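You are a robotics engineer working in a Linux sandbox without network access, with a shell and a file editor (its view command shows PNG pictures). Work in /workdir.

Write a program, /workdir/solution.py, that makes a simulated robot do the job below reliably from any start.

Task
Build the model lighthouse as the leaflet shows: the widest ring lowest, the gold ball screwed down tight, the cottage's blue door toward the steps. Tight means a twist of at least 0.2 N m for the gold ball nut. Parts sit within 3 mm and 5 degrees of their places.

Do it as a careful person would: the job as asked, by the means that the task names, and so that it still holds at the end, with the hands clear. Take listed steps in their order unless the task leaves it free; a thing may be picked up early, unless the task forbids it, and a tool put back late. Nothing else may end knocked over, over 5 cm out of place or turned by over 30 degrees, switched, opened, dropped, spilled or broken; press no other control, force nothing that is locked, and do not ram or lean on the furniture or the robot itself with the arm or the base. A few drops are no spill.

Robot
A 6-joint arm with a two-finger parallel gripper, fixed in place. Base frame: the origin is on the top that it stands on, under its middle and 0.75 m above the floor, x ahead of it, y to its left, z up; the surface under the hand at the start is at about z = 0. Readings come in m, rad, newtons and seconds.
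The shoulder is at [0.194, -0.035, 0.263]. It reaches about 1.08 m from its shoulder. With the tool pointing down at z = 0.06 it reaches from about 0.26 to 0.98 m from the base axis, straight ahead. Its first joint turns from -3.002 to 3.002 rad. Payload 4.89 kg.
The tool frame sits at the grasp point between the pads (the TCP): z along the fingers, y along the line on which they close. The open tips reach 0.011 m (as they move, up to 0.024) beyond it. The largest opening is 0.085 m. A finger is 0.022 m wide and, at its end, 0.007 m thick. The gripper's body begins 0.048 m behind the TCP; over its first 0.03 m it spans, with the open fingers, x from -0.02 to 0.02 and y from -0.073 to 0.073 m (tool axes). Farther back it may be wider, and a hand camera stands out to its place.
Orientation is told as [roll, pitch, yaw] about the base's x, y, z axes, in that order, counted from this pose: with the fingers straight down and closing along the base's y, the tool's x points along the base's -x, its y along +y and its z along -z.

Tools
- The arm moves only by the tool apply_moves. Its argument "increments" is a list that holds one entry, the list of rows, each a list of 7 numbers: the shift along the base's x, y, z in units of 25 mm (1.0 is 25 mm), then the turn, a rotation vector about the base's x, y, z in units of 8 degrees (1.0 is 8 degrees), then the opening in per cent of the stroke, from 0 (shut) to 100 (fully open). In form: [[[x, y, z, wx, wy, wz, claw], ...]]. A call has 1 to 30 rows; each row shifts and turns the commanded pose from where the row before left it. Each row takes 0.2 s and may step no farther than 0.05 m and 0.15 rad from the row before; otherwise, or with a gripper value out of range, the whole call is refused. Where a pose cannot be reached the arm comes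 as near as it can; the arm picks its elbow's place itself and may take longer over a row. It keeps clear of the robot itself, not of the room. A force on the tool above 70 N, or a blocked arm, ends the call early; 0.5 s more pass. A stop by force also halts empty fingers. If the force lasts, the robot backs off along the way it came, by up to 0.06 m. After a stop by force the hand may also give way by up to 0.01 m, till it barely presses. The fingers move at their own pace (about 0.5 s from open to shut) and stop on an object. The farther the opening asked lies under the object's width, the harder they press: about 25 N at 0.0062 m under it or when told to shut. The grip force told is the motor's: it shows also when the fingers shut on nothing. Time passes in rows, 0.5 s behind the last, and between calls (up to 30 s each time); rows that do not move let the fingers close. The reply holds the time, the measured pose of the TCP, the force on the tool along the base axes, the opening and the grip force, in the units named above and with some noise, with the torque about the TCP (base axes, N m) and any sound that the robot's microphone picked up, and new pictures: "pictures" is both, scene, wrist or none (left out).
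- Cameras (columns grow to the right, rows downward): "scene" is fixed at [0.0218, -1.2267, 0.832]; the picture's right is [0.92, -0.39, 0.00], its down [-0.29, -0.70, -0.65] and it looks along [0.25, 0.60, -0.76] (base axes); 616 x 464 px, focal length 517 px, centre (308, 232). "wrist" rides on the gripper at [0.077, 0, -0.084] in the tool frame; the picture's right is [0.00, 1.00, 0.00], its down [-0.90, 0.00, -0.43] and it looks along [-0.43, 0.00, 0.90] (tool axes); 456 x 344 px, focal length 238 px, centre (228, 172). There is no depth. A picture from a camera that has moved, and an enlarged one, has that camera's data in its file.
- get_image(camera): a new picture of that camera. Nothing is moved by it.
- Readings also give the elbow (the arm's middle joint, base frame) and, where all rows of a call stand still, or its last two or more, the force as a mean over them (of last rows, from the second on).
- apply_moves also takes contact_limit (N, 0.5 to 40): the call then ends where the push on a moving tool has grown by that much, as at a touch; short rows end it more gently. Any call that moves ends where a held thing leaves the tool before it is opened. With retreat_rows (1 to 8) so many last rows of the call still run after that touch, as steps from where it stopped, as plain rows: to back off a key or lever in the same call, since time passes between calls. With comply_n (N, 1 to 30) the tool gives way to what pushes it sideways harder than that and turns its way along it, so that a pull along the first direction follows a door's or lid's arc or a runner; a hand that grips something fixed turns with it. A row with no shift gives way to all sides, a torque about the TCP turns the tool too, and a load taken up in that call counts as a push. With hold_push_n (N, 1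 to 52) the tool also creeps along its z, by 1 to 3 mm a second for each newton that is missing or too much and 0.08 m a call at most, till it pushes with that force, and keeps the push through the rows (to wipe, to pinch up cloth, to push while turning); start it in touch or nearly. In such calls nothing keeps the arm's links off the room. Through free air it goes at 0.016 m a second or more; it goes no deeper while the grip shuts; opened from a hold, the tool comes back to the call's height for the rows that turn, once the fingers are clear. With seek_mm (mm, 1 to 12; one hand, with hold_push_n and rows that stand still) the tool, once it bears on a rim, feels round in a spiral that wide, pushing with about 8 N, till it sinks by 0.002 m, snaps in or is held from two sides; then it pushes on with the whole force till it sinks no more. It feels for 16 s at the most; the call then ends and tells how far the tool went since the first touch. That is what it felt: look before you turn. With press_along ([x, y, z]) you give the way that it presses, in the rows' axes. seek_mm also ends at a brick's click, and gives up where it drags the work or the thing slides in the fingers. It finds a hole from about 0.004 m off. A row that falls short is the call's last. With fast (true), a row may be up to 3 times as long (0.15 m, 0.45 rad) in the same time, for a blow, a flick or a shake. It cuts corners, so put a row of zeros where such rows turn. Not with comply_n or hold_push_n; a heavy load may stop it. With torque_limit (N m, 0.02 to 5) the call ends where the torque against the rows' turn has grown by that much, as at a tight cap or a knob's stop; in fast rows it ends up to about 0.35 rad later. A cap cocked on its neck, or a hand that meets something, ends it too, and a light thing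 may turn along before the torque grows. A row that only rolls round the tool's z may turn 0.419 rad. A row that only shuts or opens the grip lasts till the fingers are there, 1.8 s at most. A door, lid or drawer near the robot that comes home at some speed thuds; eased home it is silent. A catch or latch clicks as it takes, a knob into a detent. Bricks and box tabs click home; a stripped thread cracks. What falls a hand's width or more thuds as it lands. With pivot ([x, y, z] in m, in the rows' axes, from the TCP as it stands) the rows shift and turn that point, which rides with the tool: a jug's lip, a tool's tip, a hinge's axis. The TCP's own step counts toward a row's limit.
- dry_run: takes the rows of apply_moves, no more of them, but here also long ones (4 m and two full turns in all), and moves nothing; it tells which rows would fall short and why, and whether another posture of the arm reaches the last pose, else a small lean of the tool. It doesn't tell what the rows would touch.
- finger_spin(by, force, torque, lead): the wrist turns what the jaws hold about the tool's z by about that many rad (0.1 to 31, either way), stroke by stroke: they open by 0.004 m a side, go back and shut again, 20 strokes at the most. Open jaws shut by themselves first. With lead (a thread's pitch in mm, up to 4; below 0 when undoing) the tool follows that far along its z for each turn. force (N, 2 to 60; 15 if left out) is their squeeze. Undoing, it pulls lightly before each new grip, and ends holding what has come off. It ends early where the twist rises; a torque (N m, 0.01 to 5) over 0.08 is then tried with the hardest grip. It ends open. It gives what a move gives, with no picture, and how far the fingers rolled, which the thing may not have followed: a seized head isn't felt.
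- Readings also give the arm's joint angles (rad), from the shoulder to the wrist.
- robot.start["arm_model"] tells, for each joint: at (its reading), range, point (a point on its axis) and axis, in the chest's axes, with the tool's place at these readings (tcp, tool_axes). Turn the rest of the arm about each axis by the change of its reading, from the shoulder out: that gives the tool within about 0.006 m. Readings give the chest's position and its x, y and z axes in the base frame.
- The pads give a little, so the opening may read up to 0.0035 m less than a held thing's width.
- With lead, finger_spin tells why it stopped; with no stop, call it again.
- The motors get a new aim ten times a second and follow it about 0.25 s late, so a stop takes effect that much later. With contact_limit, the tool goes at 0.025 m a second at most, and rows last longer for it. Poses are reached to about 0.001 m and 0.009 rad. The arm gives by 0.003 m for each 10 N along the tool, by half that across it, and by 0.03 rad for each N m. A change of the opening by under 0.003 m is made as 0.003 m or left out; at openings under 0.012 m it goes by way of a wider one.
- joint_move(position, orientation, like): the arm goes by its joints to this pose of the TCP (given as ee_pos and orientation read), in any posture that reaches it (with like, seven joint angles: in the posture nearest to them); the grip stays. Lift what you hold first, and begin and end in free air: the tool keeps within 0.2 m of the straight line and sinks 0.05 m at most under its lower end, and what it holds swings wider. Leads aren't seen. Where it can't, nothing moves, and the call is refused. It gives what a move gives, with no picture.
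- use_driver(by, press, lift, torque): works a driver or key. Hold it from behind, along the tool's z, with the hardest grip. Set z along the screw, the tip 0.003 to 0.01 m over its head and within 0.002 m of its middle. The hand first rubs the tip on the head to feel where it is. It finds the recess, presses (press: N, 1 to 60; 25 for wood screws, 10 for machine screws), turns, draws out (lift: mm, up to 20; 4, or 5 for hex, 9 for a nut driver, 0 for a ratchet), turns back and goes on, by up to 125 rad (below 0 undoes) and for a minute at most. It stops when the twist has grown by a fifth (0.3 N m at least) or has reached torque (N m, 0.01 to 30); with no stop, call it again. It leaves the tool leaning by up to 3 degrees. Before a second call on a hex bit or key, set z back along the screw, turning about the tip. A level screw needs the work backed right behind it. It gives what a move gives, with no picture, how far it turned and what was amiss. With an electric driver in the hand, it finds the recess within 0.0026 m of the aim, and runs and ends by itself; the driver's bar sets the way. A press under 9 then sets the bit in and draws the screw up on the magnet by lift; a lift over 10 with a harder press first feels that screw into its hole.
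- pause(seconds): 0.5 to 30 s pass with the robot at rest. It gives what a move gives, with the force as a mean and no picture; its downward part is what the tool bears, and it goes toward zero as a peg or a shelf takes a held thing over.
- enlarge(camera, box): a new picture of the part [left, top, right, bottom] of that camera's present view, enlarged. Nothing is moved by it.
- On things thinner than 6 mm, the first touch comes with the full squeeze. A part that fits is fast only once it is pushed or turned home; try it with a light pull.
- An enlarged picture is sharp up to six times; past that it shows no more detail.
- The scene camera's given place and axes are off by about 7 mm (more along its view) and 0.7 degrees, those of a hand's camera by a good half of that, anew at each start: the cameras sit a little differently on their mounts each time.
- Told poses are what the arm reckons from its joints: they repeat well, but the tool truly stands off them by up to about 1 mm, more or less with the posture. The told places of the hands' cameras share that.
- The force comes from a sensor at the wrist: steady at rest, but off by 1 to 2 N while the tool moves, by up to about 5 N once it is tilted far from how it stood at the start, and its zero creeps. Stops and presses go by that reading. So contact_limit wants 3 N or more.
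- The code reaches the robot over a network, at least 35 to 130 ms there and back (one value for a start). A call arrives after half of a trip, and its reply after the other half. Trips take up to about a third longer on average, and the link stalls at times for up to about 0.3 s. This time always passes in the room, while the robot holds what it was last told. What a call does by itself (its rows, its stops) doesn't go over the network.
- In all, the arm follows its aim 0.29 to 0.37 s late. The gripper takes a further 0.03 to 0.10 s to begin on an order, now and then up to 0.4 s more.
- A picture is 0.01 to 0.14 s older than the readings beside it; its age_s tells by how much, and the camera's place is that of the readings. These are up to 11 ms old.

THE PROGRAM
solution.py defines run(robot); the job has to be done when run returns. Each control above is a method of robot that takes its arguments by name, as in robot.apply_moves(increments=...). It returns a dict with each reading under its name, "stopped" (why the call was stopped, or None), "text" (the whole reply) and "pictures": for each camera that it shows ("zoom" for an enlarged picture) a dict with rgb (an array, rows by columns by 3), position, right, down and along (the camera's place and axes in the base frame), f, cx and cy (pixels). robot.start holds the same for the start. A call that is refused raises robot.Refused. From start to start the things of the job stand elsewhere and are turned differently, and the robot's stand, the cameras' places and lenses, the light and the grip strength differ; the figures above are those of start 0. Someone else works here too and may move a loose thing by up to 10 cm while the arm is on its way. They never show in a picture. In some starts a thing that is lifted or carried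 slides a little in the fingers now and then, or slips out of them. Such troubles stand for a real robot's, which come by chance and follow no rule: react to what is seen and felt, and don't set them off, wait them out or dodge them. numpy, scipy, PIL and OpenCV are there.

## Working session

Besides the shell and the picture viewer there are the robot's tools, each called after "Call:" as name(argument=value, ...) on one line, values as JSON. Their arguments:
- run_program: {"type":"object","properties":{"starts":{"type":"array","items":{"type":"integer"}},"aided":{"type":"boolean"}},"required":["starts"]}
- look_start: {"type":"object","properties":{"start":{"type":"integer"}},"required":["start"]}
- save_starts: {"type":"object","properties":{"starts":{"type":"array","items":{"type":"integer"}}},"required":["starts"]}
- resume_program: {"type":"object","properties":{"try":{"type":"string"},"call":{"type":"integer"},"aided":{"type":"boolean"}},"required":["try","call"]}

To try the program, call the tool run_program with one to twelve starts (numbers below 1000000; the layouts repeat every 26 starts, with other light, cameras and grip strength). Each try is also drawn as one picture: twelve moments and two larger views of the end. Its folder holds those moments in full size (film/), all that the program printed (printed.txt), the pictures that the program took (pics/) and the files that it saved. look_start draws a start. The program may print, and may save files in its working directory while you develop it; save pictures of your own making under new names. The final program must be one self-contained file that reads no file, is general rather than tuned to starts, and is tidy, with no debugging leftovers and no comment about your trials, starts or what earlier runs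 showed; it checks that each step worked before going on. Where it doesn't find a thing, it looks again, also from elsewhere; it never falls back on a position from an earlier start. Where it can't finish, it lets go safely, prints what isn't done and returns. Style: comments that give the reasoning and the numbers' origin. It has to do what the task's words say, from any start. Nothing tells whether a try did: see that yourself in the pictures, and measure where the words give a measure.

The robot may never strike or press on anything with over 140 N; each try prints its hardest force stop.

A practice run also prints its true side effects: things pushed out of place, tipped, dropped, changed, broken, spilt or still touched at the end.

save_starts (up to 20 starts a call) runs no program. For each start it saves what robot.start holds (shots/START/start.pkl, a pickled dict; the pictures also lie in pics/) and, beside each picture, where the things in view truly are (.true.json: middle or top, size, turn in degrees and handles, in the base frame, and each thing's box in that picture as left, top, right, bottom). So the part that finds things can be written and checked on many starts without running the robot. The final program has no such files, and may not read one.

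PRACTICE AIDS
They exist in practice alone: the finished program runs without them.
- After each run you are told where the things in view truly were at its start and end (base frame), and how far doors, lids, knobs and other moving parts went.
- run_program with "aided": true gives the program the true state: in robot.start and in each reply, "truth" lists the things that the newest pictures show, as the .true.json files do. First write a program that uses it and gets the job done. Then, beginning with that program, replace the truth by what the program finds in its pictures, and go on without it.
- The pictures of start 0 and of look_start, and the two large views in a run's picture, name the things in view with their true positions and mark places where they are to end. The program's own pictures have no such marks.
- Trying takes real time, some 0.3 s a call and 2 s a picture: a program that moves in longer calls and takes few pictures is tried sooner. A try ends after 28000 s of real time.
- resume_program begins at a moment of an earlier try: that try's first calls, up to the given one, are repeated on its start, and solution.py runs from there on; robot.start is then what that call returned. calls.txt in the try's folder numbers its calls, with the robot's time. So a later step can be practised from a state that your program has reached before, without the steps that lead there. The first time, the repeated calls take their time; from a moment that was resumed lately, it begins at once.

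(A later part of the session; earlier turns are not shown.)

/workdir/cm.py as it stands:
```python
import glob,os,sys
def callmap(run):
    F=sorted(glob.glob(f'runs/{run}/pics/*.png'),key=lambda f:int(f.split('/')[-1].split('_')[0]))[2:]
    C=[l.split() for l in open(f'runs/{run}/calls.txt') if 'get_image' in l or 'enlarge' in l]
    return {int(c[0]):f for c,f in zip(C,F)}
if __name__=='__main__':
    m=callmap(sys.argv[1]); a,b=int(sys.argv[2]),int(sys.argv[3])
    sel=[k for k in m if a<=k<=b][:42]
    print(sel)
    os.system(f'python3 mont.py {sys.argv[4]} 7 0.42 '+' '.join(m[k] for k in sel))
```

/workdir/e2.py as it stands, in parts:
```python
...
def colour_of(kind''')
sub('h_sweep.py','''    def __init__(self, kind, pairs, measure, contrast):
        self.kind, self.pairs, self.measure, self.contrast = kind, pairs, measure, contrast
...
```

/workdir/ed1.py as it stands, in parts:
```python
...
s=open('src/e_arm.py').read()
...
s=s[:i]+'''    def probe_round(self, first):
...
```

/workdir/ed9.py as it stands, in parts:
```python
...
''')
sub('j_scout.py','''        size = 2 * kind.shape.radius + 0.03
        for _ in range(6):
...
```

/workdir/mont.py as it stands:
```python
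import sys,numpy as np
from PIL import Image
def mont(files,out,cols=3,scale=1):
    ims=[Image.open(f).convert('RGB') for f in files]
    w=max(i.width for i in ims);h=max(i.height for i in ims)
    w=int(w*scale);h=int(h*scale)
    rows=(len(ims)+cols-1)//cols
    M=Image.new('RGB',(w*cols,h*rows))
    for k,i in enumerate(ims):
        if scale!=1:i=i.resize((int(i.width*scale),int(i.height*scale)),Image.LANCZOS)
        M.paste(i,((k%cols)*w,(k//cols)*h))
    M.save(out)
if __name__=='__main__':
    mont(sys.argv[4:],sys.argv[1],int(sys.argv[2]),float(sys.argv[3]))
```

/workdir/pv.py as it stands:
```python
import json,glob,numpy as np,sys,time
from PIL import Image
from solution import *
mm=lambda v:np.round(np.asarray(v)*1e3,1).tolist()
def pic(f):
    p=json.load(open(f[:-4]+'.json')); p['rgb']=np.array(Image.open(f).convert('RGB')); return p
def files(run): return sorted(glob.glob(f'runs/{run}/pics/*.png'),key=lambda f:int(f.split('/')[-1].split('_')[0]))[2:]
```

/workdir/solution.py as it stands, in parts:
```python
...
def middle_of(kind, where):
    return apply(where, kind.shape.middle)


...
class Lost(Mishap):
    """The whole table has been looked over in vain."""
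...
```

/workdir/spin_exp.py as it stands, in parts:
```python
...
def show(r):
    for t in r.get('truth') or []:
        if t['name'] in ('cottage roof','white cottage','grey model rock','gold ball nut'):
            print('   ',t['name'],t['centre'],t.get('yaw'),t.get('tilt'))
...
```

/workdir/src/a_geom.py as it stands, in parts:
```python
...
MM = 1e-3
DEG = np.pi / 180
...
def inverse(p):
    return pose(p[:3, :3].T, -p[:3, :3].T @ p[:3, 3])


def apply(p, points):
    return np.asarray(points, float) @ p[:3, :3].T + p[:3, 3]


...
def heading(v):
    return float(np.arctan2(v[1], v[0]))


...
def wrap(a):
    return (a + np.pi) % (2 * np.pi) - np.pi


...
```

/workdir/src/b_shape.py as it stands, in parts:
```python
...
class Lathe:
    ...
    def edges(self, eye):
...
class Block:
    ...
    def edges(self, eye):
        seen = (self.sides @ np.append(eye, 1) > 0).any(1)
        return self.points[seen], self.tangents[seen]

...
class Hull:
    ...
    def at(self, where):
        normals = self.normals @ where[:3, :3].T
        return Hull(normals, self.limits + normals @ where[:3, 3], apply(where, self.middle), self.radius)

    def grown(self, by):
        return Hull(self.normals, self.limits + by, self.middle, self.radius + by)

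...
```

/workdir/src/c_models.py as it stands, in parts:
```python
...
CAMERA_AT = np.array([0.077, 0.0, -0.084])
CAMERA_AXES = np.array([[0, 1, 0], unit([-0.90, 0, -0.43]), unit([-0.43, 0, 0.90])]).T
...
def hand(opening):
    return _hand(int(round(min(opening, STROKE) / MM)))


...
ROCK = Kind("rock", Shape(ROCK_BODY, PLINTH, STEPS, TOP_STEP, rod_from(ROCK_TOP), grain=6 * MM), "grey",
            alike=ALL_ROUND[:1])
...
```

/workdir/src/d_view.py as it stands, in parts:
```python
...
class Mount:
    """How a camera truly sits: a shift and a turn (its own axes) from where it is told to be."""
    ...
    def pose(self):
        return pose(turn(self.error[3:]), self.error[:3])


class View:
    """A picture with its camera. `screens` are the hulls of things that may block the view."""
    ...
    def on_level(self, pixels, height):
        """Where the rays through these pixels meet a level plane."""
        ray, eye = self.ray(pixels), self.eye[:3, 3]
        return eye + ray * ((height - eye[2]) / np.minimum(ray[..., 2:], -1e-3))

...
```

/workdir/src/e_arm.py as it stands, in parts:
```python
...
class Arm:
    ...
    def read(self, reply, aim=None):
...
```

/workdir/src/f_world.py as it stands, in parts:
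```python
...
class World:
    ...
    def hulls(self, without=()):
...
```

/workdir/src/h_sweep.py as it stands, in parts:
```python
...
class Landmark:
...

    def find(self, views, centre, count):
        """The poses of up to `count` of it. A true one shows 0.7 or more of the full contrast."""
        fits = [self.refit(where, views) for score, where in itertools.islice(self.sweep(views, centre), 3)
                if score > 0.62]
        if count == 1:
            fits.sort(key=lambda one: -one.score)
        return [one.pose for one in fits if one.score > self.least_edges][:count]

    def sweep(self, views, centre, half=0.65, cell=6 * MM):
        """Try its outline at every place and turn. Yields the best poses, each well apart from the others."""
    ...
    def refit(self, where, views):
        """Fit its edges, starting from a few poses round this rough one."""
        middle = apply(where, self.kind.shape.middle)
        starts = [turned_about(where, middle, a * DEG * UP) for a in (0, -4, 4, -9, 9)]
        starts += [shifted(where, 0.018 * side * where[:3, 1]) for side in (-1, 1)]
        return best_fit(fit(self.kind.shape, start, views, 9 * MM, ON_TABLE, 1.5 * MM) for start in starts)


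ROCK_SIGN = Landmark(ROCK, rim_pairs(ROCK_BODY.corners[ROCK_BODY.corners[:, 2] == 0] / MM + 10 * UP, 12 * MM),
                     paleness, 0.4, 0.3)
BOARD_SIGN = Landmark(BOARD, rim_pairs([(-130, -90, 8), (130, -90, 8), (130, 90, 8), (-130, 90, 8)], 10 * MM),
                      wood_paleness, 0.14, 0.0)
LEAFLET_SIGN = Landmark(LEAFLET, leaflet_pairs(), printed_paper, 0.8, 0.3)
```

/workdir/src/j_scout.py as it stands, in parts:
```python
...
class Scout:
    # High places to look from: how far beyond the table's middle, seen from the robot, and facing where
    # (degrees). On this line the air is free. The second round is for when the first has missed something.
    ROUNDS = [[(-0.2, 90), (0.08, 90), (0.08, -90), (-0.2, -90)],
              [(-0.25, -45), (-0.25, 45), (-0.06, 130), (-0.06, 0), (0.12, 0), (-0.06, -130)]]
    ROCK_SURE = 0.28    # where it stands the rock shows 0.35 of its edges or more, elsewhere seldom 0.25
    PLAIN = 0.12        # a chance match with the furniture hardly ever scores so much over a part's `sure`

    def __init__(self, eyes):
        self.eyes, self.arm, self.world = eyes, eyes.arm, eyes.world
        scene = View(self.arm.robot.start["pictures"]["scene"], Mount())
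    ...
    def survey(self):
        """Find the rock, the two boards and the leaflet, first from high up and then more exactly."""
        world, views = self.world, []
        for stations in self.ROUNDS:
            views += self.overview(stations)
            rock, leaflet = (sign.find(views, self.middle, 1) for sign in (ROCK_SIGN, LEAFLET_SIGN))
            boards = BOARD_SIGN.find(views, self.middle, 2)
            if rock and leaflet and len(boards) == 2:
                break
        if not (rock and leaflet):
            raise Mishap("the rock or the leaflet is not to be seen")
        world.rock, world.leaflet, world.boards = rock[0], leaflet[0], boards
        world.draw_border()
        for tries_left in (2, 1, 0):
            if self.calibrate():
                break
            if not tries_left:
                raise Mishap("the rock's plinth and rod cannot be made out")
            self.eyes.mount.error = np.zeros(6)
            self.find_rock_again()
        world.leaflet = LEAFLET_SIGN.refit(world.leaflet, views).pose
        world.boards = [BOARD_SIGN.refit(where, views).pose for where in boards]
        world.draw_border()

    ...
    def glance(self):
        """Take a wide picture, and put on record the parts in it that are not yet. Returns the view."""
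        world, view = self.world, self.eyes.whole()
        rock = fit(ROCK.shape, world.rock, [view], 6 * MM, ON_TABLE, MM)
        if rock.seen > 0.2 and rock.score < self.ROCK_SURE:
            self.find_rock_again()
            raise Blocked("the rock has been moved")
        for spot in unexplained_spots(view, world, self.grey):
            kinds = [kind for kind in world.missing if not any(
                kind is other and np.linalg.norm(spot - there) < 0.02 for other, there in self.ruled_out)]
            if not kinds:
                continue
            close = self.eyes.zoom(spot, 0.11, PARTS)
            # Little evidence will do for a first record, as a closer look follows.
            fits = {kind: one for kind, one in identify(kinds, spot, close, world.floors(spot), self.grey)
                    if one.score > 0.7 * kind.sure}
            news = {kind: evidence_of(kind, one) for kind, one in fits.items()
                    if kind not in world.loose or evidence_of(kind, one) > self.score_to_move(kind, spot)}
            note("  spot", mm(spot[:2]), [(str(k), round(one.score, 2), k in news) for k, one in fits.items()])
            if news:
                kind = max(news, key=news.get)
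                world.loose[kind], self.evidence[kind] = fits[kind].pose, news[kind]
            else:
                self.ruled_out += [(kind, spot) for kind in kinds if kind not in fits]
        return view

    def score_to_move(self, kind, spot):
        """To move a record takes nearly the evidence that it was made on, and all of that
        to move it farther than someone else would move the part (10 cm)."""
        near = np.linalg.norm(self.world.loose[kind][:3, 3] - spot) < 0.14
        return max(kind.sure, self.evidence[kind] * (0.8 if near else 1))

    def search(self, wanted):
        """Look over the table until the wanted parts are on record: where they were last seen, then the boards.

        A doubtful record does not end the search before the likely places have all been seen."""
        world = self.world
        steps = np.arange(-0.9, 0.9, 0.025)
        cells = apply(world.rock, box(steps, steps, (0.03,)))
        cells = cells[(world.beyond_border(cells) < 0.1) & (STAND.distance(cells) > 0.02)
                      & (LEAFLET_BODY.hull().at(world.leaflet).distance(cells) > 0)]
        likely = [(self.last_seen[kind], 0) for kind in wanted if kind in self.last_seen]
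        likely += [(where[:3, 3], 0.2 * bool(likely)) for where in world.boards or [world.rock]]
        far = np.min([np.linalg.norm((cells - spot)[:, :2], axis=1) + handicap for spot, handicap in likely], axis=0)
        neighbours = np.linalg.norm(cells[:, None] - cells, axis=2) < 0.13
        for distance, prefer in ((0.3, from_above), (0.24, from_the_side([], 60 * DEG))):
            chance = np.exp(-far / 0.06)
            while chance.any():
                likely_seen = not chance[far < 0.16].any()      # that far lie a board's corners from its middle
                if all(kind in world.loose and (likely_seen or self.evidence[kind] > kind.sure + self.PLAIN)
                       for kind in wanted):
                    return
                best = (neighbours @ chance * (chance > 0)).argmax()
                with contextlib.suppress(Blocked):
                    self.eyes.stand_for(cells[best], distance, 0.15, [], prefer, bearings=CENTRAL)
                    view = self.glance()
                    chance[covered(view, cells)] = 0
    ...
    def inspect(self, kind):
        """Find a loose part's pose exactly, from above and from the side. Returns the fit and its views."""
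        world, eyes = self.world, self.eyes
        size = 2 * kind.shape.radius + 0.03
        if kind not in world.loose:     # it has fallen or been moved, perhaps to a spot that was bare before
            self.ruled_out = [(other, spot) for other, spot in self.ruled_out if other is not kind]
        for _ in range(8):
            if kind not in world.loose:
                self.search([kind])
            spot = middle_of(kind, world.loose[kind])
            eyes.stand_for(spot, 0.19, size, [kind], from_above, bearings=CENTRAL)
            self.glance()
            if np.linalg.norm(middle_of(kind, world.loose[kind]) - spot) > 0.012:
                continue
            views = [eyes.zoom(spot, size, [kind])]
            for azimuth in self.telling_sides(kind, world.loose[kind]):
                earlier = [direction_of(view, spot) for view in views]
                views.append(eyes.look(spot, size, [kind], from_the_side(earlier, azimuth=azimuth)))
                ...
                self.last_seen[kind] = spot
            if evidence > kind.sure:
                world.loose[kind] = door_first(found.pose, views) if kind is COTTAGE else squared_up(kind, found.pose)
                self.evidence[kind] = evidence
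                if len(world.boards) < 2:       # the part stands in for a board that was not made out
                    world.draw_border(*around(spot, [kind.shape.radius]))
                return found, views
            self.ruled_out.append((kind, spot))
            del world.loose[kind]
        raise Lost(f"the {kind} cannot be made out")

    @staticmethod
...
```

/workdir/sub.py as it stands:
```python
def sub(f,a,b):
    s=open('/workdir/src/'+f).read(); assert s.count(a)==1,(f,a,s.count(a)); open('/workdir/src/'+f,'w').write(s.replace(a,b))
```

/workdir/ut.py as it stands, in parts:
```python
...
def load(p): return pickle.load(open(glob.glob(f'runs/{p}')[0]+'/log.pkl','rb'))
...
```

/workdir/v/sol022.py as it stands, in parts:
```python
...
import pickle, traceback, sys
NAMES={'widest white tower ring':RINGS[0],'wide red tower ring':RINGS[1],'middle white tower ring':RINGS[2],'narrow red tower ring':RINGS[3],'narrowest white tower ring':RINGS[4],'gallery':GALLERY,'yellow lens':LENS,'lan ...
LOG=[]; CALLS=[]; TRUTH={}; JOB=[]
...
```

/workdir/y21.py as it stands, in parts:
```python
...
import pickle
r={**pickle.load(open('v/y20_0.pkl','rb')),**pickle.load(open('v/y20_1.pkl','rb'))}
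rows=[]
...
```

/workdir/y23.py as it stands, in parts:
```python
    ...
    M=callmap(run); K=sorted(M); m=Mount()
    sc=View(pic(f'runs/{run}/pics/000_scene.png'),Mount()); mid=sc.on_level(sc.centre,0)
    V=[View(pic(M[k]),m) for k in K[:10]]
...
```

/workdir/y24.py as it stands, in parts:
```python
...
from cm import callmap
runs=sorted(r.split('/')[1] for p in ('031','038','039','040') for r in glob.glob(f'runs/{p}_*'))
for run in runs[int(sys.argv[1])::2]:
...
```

```bash
cd /workdir && python3 - <<'E'
from sub import sub
sub('h_sweep.py','''    def find(self, views, centre, count):
        """The poses of up to `count` of it. A true one shows 0.7 or more of the full contrast."""
        fits = [self.refit(where, views) for score, where in itertools.islice(self.sweep(views, centre), 3)
                if score > 0.62]
        if count == 1:
            fits.sort(key=lambda one: -one.score)
        return [one.pose for one in fits if one.score > self.least_edges][:count]
''','''    def find(self, views, centre, count, plainly=False):
        """The poses of up to `count` of it.

        With a third of its outline hidden, a true one still shows over 0.62 of the full contrast.
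        A chance match seldom shows 0.72, and has fewer edges."""
        rough = list(itertools.islice(self.sweep(views, centre), 3))
        if plainly and all(share < 0.72 for share, _ in rough):
            return []
        fits = [(share, self.refit(where, views)) for share, where in rough if share > 0.62]
        fits.sort(key=lambda pair: pair[0] + pair[1].score, reverse=True)
        return [one.pose for _, one in fits if one.score > self.least_edges][:count]
''')
sub('j_scout.py','''            rock, leaflet = (sign.find(views, self.middle, 1) for sign in (ROCK_SIGN, LEAFLET_SIGN))
''','''            rock, leaflet = (sign.find(views, self.middle, 1, plainly=stations is self.ROUNDS[0])
                             for sign in (ROCK_SIGN, LEAFLET_SIGN))
''')
sub('j_scout.py',"The second round is for when the first has missed something.","The second round is for when the first has left a doubt.")
E
python3 final.py; cat > y25.py <<'E'
exec(open('pv.py').read())
import sys,pickle
from cm import callmap
r={**pickle.load(open('v/y20_0.pkl','rb')),**pickle.load(open('v/y20_1.pkl','rb'))}
runs=sorted(r.split('/')[1] for p in ('031','038','039','040') for r in glob.glob(f'runs/{p}_*'))
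for run in runs[int(sys.argv[1])::2]:
    n=int(run[-4:]); ten=glob.glob(f'runs/041_start{n}') or n==1039
    if ten and n!=1039: run=f'041_start{n}'
    T={t['name']:t for f in glob.glob(f'shots/{n%26}/pics/*.true.json') for t in json.load(open(f))['things']}
    M=callmap(run); K=sorted(M); m=Mount()
    sc=View(pic(f'runs/{run}/pics/000_scene.png'),Mount()); mid=sc.on_level(sc.centre,0)
    V=[View(pic(M[k]),m) for k in K[:10]]
    for v in V:
        tool=v.told@inverse(pose(CAMERA_AXES,CAMERA_AT)); v.screens=[h.at(tool).grown(0.7*MM) for h in hand(0.085).hulls[:-2]]
    for k in (4,10)[:1+bool(ten)]:
        rock,leaf=(s.find(V[:k],mid,1,k==4) for s in (ROCK_SIGN,LEAFLET_SIGN)); boards=BOARD_SIGN.find(V[:k],mid,2)
        if rock and leaf and len(boards)==2: break
    t=T['grey model rock']; rings=np.mean([x['centre'][:2] for k_,x in T.items() if 'tower ring' in k_],0)
    b=sorted(boards,key=lambda w:np.linalg.norm(w[:2,3]-rings))
    print(n,k,'rock %2.0f %2.0f'%(1e3*np.linalg.norm(apply(rock[0],ROCK.shape.middle)[:2]-t['centre'][:2]),wrap(heading(rock[0][:3,0])-t['yaw']*DEG)/DEG),len(b),'rb %2.0f'%(1e3*np.linalg.norm(b[0][:2,3]-rings)),[np.round(apply(inverse(leaf[0]),w[:3,3])[:2]*100).astype(int).tolist() for w in b] if leaf else 'second round',flush=True)
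E
export OMP_NUM_THREADS=1; (timeout 570 python3 y25.py 0 > v/a0.txt 2>&1 &  timeout 570 python3 y25.py 1 > v/a1.txt 2>&1; wait); sort v/a0.txt v/a1.txt
```

```text
unused in edges {'eye'}
unused in skin {'step'}
unused attrs set()
unused globals [] []
2416 lines; long: []
1000 4 rock  1  1 2 rb 14 [[-17, 52], [-18, -7]]
1001 4 rock  1  0 2 rb 26 [[-17, 49], [-17, -7]]
1002 4 rock  3 -2 2 rb 15 [[-20, 50], [-17, -7]]
1003 4 rock  2 -0 2 rb  5 [[-19, 52], [-18, -4]]
1004 4 rock  2 -4 2 rb  3 [[-18, 50], [-17, -5]]
1005 4 rock  4  0 2 rb 12 [[-18, 52], [-16, -6]]
1006 10 rock  9 -1 2 rb 11 [[-20, 51], [-18, -9]]
1007 4 rock  9  1 2 rb 34 [[-18, 52], [-19, -9]]
1008 4 rock  6  1 2 rb 21 [[-18, 50], [-17, -5]]
1009 4 rock  2 -0 2 rb 13 [[-17, 51], [-17, -8]]
1010 4 rock  3  2 2 rb  9 [[-18, 48], [-17, -7]]
1011 4 rock  7  1 2 rb 14 [[-16, 52], [-17, -7]]
1012 4 rock  4  0 2 rb  8 [[-18, 49], [-17, -6]]
1013 4 rock  4 -1 2 rb 11 [[-19, 51], [-16, -6]]
1014 4 rock  4 -1 2 rb 13 [[-18, 53], [-17, -6]]
1015 10 rock  1 -0 2 rb 19 [[-18, 50], [-17, -7]]
1016 4 rock  6  1 2 rb 14 [[-18, 52], [-17, -8]]
1017 4 rock  7 -0 2 rb 10 [[-17, 52], [-17, -7]]
1018 4 rock  3  1 2 rb 11 [[-18, 51], [-20, -6]]
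1019 4 rock  1  0 2 rb  3 [[-17, 52], [-18, -5]]
1020 4 rock  5 -1 2 rb  9 [[-19, 51], [-17, -8]]
1021 4 rock  5 -2 2 rb 29 [[-18, 52], [-16, -6]]
1022 10 rock  3 -1 2 rb 10 [[-21, 53], [-20, -5]]
1023 10 rock  1 -1 2 rb  4 [[-18, 52], [-17, -7]]
1024 4 rock  1  0 2 rb  4 [[-18, 50], [-17, -7]]
1025 4 rock  2  3 2 rb 17 [[-17, 52], [-17, -7]]
1026 4 rock  7  0 2 rb 14 [[-18, 52], [-18, -7]]
1027 4 rock  1 -1 2 rb 30 [[-18, 48], [-17, -7]]
1028 4 rock  6 -1 2 rb 20 [[-20, 49], [-17, -8]]
1029 4 rock  7  1 2 rb  9 [[-17, 51], [-18, -5]]
1030 4 rock  1  0 2 rb  8 [[-18, 50], [-17, -5]]
1031 4 rock  8  1 2 rb 29 [[-16, 52], [-17, -7]]
1032 4 rock  5  1 2 rb 19 [[-18, 51], [-18, -7]]
1033 4 rock  1  0 2 rb 36 [[-19, 52], [-19, -7]]
1034 4 rock  5  0 2 rb 21 [[-18, 50], [-18, -5]]
1035 4 rock  2  0 2 rb  9 [[-18, 52], [-18, -7]]
1036 4 rock  1 -0 2 rb  9 [[-19, 49], [-18, -7]]
1037 4 rock  6 -0 2 rb 19 second round
1038 4 rock  2  1 2 rb  8 [[-17, 49], [-16, -6]]
1039 4 rock  2  0 2 rb  8 [[-20, 51], [-17, -5]]
1040 4 rock  4 -1 2 rb 17 [[-18, 52], [-17, -4]]
1041 4 rock  6 -2 2 rb 18 [[-18, 51], [-17, -7]]
1042 4 rock  4  0 2 rb 19 [[-18, 51], [-18, -7]]
1043 4 rock  1 -1 2 rb 13 [[-17, 51], [-17, -9]]
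1044 4 rock  0  0 2 rb  6 [[-18, 52], [-21, -7]]
1045 4 rock  2  1 2 rb  7 [[-17, 52], [-18, -7]]
1046 4 rock  1 -2 2 rb  5 second round
1047 4 rock  2 -4 2 rb 28 [[-19, 51], [-17, -7]]
```

```bash
cd /workdir && cp solution.py final_v5.py && cat >> solution.py <<'E'


_find = BOARD_SIGN.find
BOARD_SIGN.find = lambda *a: sorted(_find(*a), key=lambda w: -np.linalg.norm(w[:3, 3]))[:1]
E
```

```text
(no output)
```

Call:
run_program(starts=[1039,1022])

```text
start 1039: the program ran to its end; ended at 1680 s after 551 calls; force stops 0; side effects: none; picture: runs/042_start1039/film.png
truly, at the start (base frame, m): grey model rock middle [0.18, -0.561, 0.112], turned 71.0 degrees; widest white tower ring middle [0.397, -0.213, 0.021], turned -119.0 degrees; wide red tower ring middle [0.167, -0.344, 0.021], turned 179.0 degrees; middle white tower ring middle [0.38, -0.348, 0.021], turned 136.0 degrees; narrow red tower ring middle [0.304, -0.239, 0.021], turned 26.0 degrees; narrowest white tower ring middle [0.195, -0.233, 0.021], turned -90.0 degrees; gallery middle [0.283, -0.363, 0.016], turned 119.0 degrees; yellow lens middle [0.236, -0.765, 0.02], turned -73.0 degrees; lantern glass middle [0.223, -0.884, 0.024], turned -86.0 degrees; round red roof middle [0.301, -0.792, 0.019], turned -86.0 degrees; white cottage middle [0.391, -0.784, 0.023], turned 4.0 degrees; cottage roof middle [0.397, -0.872, 0.025], turned 4.0 degrees; gold ball nut middle [0.271, -0.853, 0.02], turned -73.0 degrees; lighthouse ring board middle [0.281, -0.276, 0.004], turned -90.0 degrees; mosquito heater switch middle [0.51, -0.51, 0.025], turned to -7.0 degrees (shut -7.0, open 7.0); mosquito mat heater middle [0.558, -0.52, 0.028], turned -90.0 degrees
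truly, at the end (base frame, m): grey model rock middle [0.244, -0.632, 0.112], turned 77.0 degrees; widest white tower ring middle [0.397, -0.213, 0.021], turned -119.0 degrees; wide red tower ring middle [0.167, -0.344, 0.021], turned 179.0 degrees; middle white tower ring middle [0.38, -0.348, 0.021], turned 136.0 degrees; narrow red tower ring middle [0.304, -0.239, 0.021], turned 26.0 degrees; narrowest white tower ring middle [0.195, -0.233, 0.021], turned -90.0 degrees; gallery middle [0.283, -0.363, 0.016], turned 119.0 degrees; yellow lens middle [0.236, -0.765, 0.02], turned -73.0 degrees; lantern glass middle [0.223, -0.884, 0.024], turned -86.0 degrees; round red roof middle [0.301, -0.792, 0.019], turned -86.0 degrees; white cottage middle [0.237, -0.58, 0.039], turned 78.0 degrees; cottage roof middle [0.237, -0.58, 0.065], turned -102.0 degrees; gold ball nut middle [0.271, -0.853, 0.02], turned -73.0 degrees; lighthouse ring board middle [0.281, -0.276, 0.004], turned -90.0 degrees
truly, parts that move: mosquito heater switch turns from -7 (shut) to 7 (open) degrees: -7 at the start, -7 to -7 on the way, -7 at the end
Trouble with the widest white ring: the widest white ring cannot be made out.
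Trouble with the widest white ring: the widest white ring cannot be made out.
Stopped: the widest white ring could not be fitted. Not fitted: widest white ring, wide red ring, middle white ring, narrow red ring, narrowest white ring, gallery, lens, lantern glass, round roof, gold ball nut

start 1022: the program ran to its end; ended at 1547 s after 553 calls; force stops 0; side effects: none; picture: runs/042_start1022/film.png
truly, at the start (base frame, m): grey model rock middle [0.096, -0.641, 0.112], turned -30.0 degrees; widest white tower ring middle [0.299, -0.223, 0.021], turned -150.0 degrees; wide red tower ring middle [0.098, -0.405, 0.021], turned 134.0 degrees; middle white tower ring middle [0.294, -0.385, 0.021], turned 7.0 degrees; narrow red tower ring middle [0.191, -0.271, 0.021], turned -85.0 degrees; narrowest white tower ring middle [0.12, -0.287, 0.021], turned 163.0 degrees; gallery middle [0.199, -0.358, 0.016], turned -85.0 degrees; yellow lens middle [0.216, -0.815, 0.02], turned 169.0 degrees; lantern glass middle [0.097, -0.882, 0.024], turned 172.0 degrees; round red roof middle [0.17, -0.927, 0.019], turned -97.0 degrees; white cottage middle [0.272, -0.826, 0.023], turned 149.0 degrees; cottage roof middle [0.271, -0.927, 0.025], turned 5.0 degrees; gold ball nut middle [0.067, -0.823, 0.02], turned 111.0 degrees; lighthouse parts board middle [0.183, -0.893, 0.004], turned -85.0 degrees
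truly, at the end (base frame, m): grey model rock middle [0.095, -0.64, 0.112], turned -30.0 degrees; widest white tower ring middle [0.064, -0.603, 0.037], turned 73.0 degrees; wide red tower ring middle [0.065, -0.603, 0.063], turned 155.0 degrees; middle white tower ring middle [0.064, -0.603, 0.089], turned -27.0 degrees; narrow red tower ring middle [0.064, -0.603, 0.115], turned -95.0 degrees; narrowest white tower ring middle [0.064, -0.603, 0.141], turned 151.0 degrees; gallery middle [0.064, -0.603, 0.162], turned -106.0 degrees; yellow lens middle [0.064, -0.603, 0.175], turned 158.0 degrees; lantern glass middle [0.064, -0.604, 0.175], turned 172.0 degrees; round red roof middle [0.064, -0.603, 0.201], turned -108.0 degrees; white cottage middle [0.146, -0.65, 0.039], turned -29.0 degrees; cottage roof middle [0.145, -0.65, 0.065], turned -30.0 degrees; gold ball nut middle [0.065, -0.603, 0.223], turned 98.0 degrees; desk fan vanes middle [0.345, 0.01, 0.265], turned to 0.0 degrees (shut 0.0, open 180.0); lighthouse ring board middle [0.195, -0.314, 0.004], turned -85.0 degrees
truly, parts that move: desk fan vanes turns from 0 (shut) to 180 (open) degrees: 0 at the start, 0 to 0 on the way, 0 at the end; mosquito heater switch turns from -7 (shut) to 7 (open) degrees: -7 at the start, -7 to -7 on the way, -7 at the end; desk fan speed dial turns from 0 (shut) to 120 (open) degrees: 0 at the start, 0 to 0 on the way, 0 at the end
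The lighthouse is built, and its gold ball tightened to 0.35 N m.
```

```bash
cd /workdir && cp final_v5.py solution.py && python3 cm.py 042_start1039 440 551 v/m.png
```

```text
[440, 442, 444, 445, 446, 448, 450, 451, 453, 455, 456, 458, 459, 461, 463, 465, 466, 467, 468, 470, 472, 473, 475, 477, 479, 481, 483, 484, 486, 487, 488, 489, 491, 493, 494, 496, 498, 500, 502, 504, 505, 507]
```

View /workdir/v/m.png

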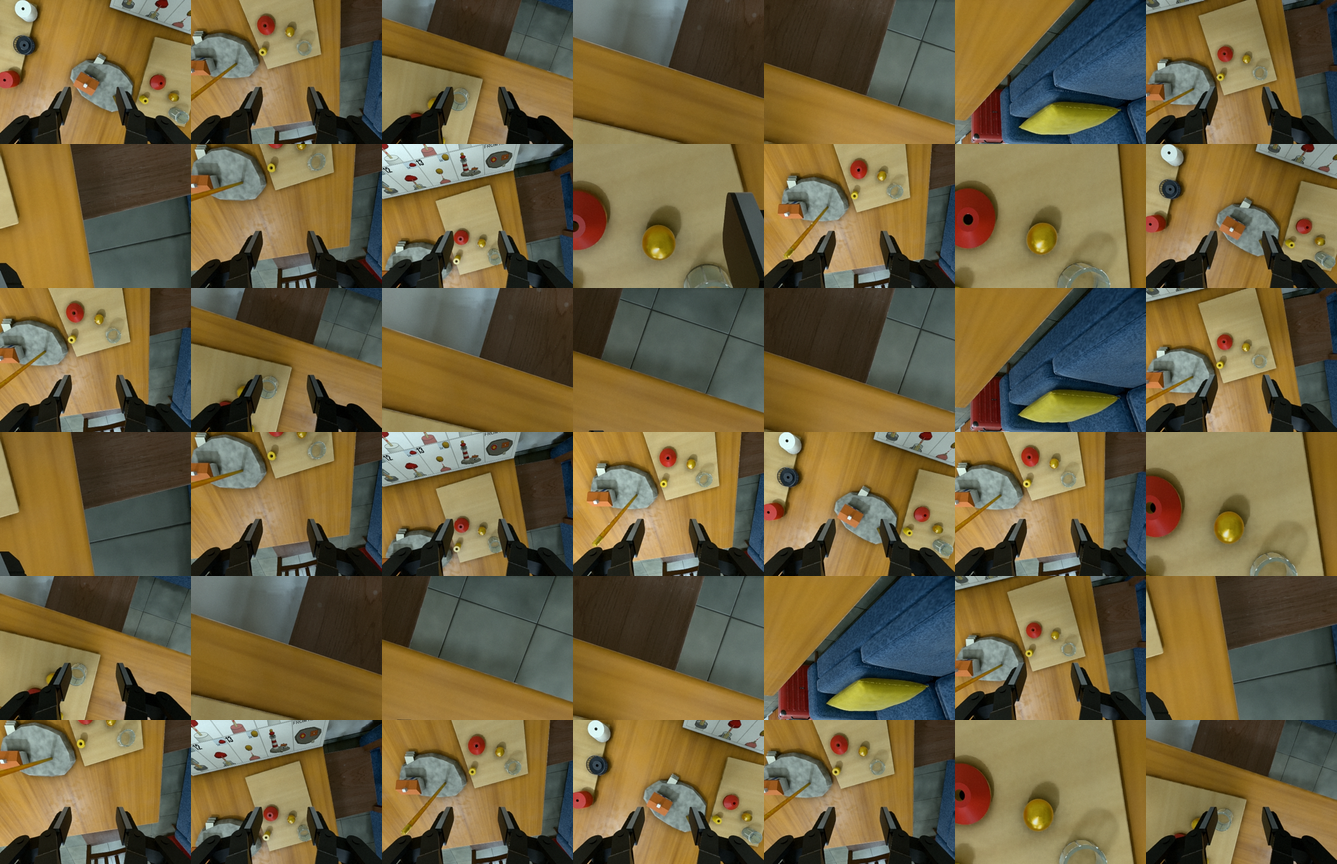

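```bash
cd /workdir && python3 - <<'E'
from sub import sub
sub('j_scout.py','''            kinds = [kind for kind in world.missing if not any(
                kind is other and np.linalg.norm(spot - there) < 0.02 for other, there in self.ruled_out)]
''','''            kinds = [kind for kind in world.missing if self.may_be(kind, spot)]
''')
sub('j_scout.py','''                    if one.score > 0.7 * kind.sure}
            news''','''                    if one.score > 0.7 * kind.sure and self.may_be(kind, middle_of(kind, one.pose))}
            news''')
sub('j_scout.py','''    def score_to_move(self''','''    def may_be(self, kind, spot):
        return not any(kind is other and np.linalg.norm(spot - there) < 0.02 for other, there in self.ruled_out)

    def score_to_move(self''')
sub('j_scout.py','''    def search(self, wanted):''','''    def search(self, wanted, misled=0):''')
sub('j_scout.py','''        A doubtful record does not end the search before the likely places have all been seen."""
        world = self.world
''','''        A doubtful record does not end the search before the likely places have all been seen: as far as
        a board's corners (0.16 m), and half a picture farther for each record that has `misled` already."""
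        world, reach = self.world, 0.16 + 0.15 * misled
''')
sub('j_scout.py','''not chance[far < 0.16].any()      # that far lie a board's corners from its middle''','''not chance[far < reach].any()''')
sub('j_scout.py','''        size = 2 * kind.shape.radius + 0.03
        if kind not in world.loose:     # it''','''        size, misled = 2 * kind.shape.radius + 0.03, 0
        if kind not in world.loose:     # it''')
sub('j_scout.py','''                self.search([kind])
''','''                self.search([kind], misled)
''')
sub('j_scout.py','''            del world.loose[kind]
        raise Lost(f"the {kind} cannot be made out")''','''            del world.loose[kind]
            misled += 1
        raise Lost("it cannot be made out")''')
E
python3 final.py && cp solution.py final_v5.py && diff final_v4.py final_v5.py | grep -c '^[<>]' && cat >> solution.py <<'E'


_find = BOARD_SIGN.find
BOARD_SIGN.find = lambda *a: sorted(_find(*a), key=lambda w: -np.linalg.norm(w[:3, 3]))[:1]
E
```

```text
unused in edges {'eye'}
unused in skin {'step'}
unused attrs set()
unused globals [] []
2420 lines; long: []
78
```

Call:
run_program(starts=[1039])

```text
start 1039: the program ran to its end; ended at 2805 s after 1080 calls; force stops 0; side effects: none; picture: runs/043_start1039/film.png
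truly, at the start (base frame, m): grey model rock middle [0.18, -0.561, 0.112], turned 71.0 degrees; widest white tower ring middle [0.397, -0.213, 0.021], turned -119.0 degrees; wide red tower ring middle [0.167, -0.344, 0.021], turned 179.0 degrees; middle white tower ring middle [0.38, -0.348, 0.021], turned 136.0 degrees; narrow red tower ring middle [0.304, -0.239, 0.021], turned 26.0 degrees; narrowest white tower ring middle [0.195, -0.233, 0.021], turned -90.0 degrees; gallery middle [0.283, -0.363, 0.016], turned 119.0 degrees; yellow lens middle [0.236, -0.765, 0.02], turned -73.0 degrees; lantern glass middle [0.223, -0.884, 0.024], turned -86.0 degrees; round red roof middle [0.301, -0.792, 0.019], turned -86.0 degrees; white cottage middle [0.391, -0.784, 0.023], turned 4.0 degrees; cottage roof middle [0.397, -0.872, 0.025], turned 4.0 degrees; gold ball nut middle [0.271, -0.853, 0.02], turned -73.0 degrees; lighthouse ring board middle [0.281, -0.276, 0.004], turned -90.0 degrees; mosquito heater switch middle [0.51, -0.51, 0.025], turned to -7.0 degrees (shut -7.0, open 7.0); mosquito mat heater middle [0.558, -0.52, 0.028], turned -90.0 degrees
truly, at the end (base frame, m): grey model rock middle [0.091, -0.602, 0.112], turned 77.0 degrees; widest white tower ring middle [0.065, -0.642, 0.037], turned -96.0 degrees; wide red tower ring middle [0.064, -0.642, 0.063], turned -151.0 degrees; middle white tower ring middle [0.064, -0.642, 0.089], turned 96.0 degrees; narrow red tower ring middle [0.065, -0.642, 0.115], turned -4.0 degrees; narrowest white tower ring middle [0.064, -0.642, 0.141], turned -107.0 degrees; gallery middle [0.064, -0.642, 0.162], turned 86.0 degrees; yellow lens middle [0.064, -0.642, 0.175], turned -88.0 degrees; lantern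 glass middle [0.064, -0.643, 0.175], turned -98.0 degrees; round red roof middle [0.064, -0.642, 0.201], turned -105.0 degrees; white cottage middle [0.086, -0.55, 0.039], turned 77.0 degrees; cottage roof middle [0.085, -0.55, 0.065], turned -102.0 degrees; gold ball nut middle [0.064, -0.642, 0.223], turned -105.0 degrees; lighthouse ring board middle [0.279, -0.278, 0.004], turned -90.0 degrees
truly, parts that move: mosquito heater switch turns from -7 (shut) to 7 (open) degrees: -7 at the start, -7 to -7 on the way, -7 at the end; desk fan speed dial turns from 0 (shut) to 120 (open) degrees: 0 at the start, 0 to 0 on the way, 0 at the end
The lighthouse is built, and its gold ball tightened to 0.35 N m.
```

```bash
cd /workdir && python3 final.py && cmp solution.py final_v5.py && tail -5 solution.py
```

```text
unused in edges {'eye'}
unused in skin {'step'}
unused attrs set()
unused globals [] []
2420 lines; long: []
        print(f"Stopped: {mishap}. Not fitted:", ", ".join(map(str, job.world.missing)) or "none")
        with contextlib.suppress(Mishap, robot.Refused):
            job.empty_hand()
    with contextlib.suppress(Mishap, robot.Refused):
        job.scout.go_high(-0.25, 0)     # hands clear: up, and back toward the robot
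```

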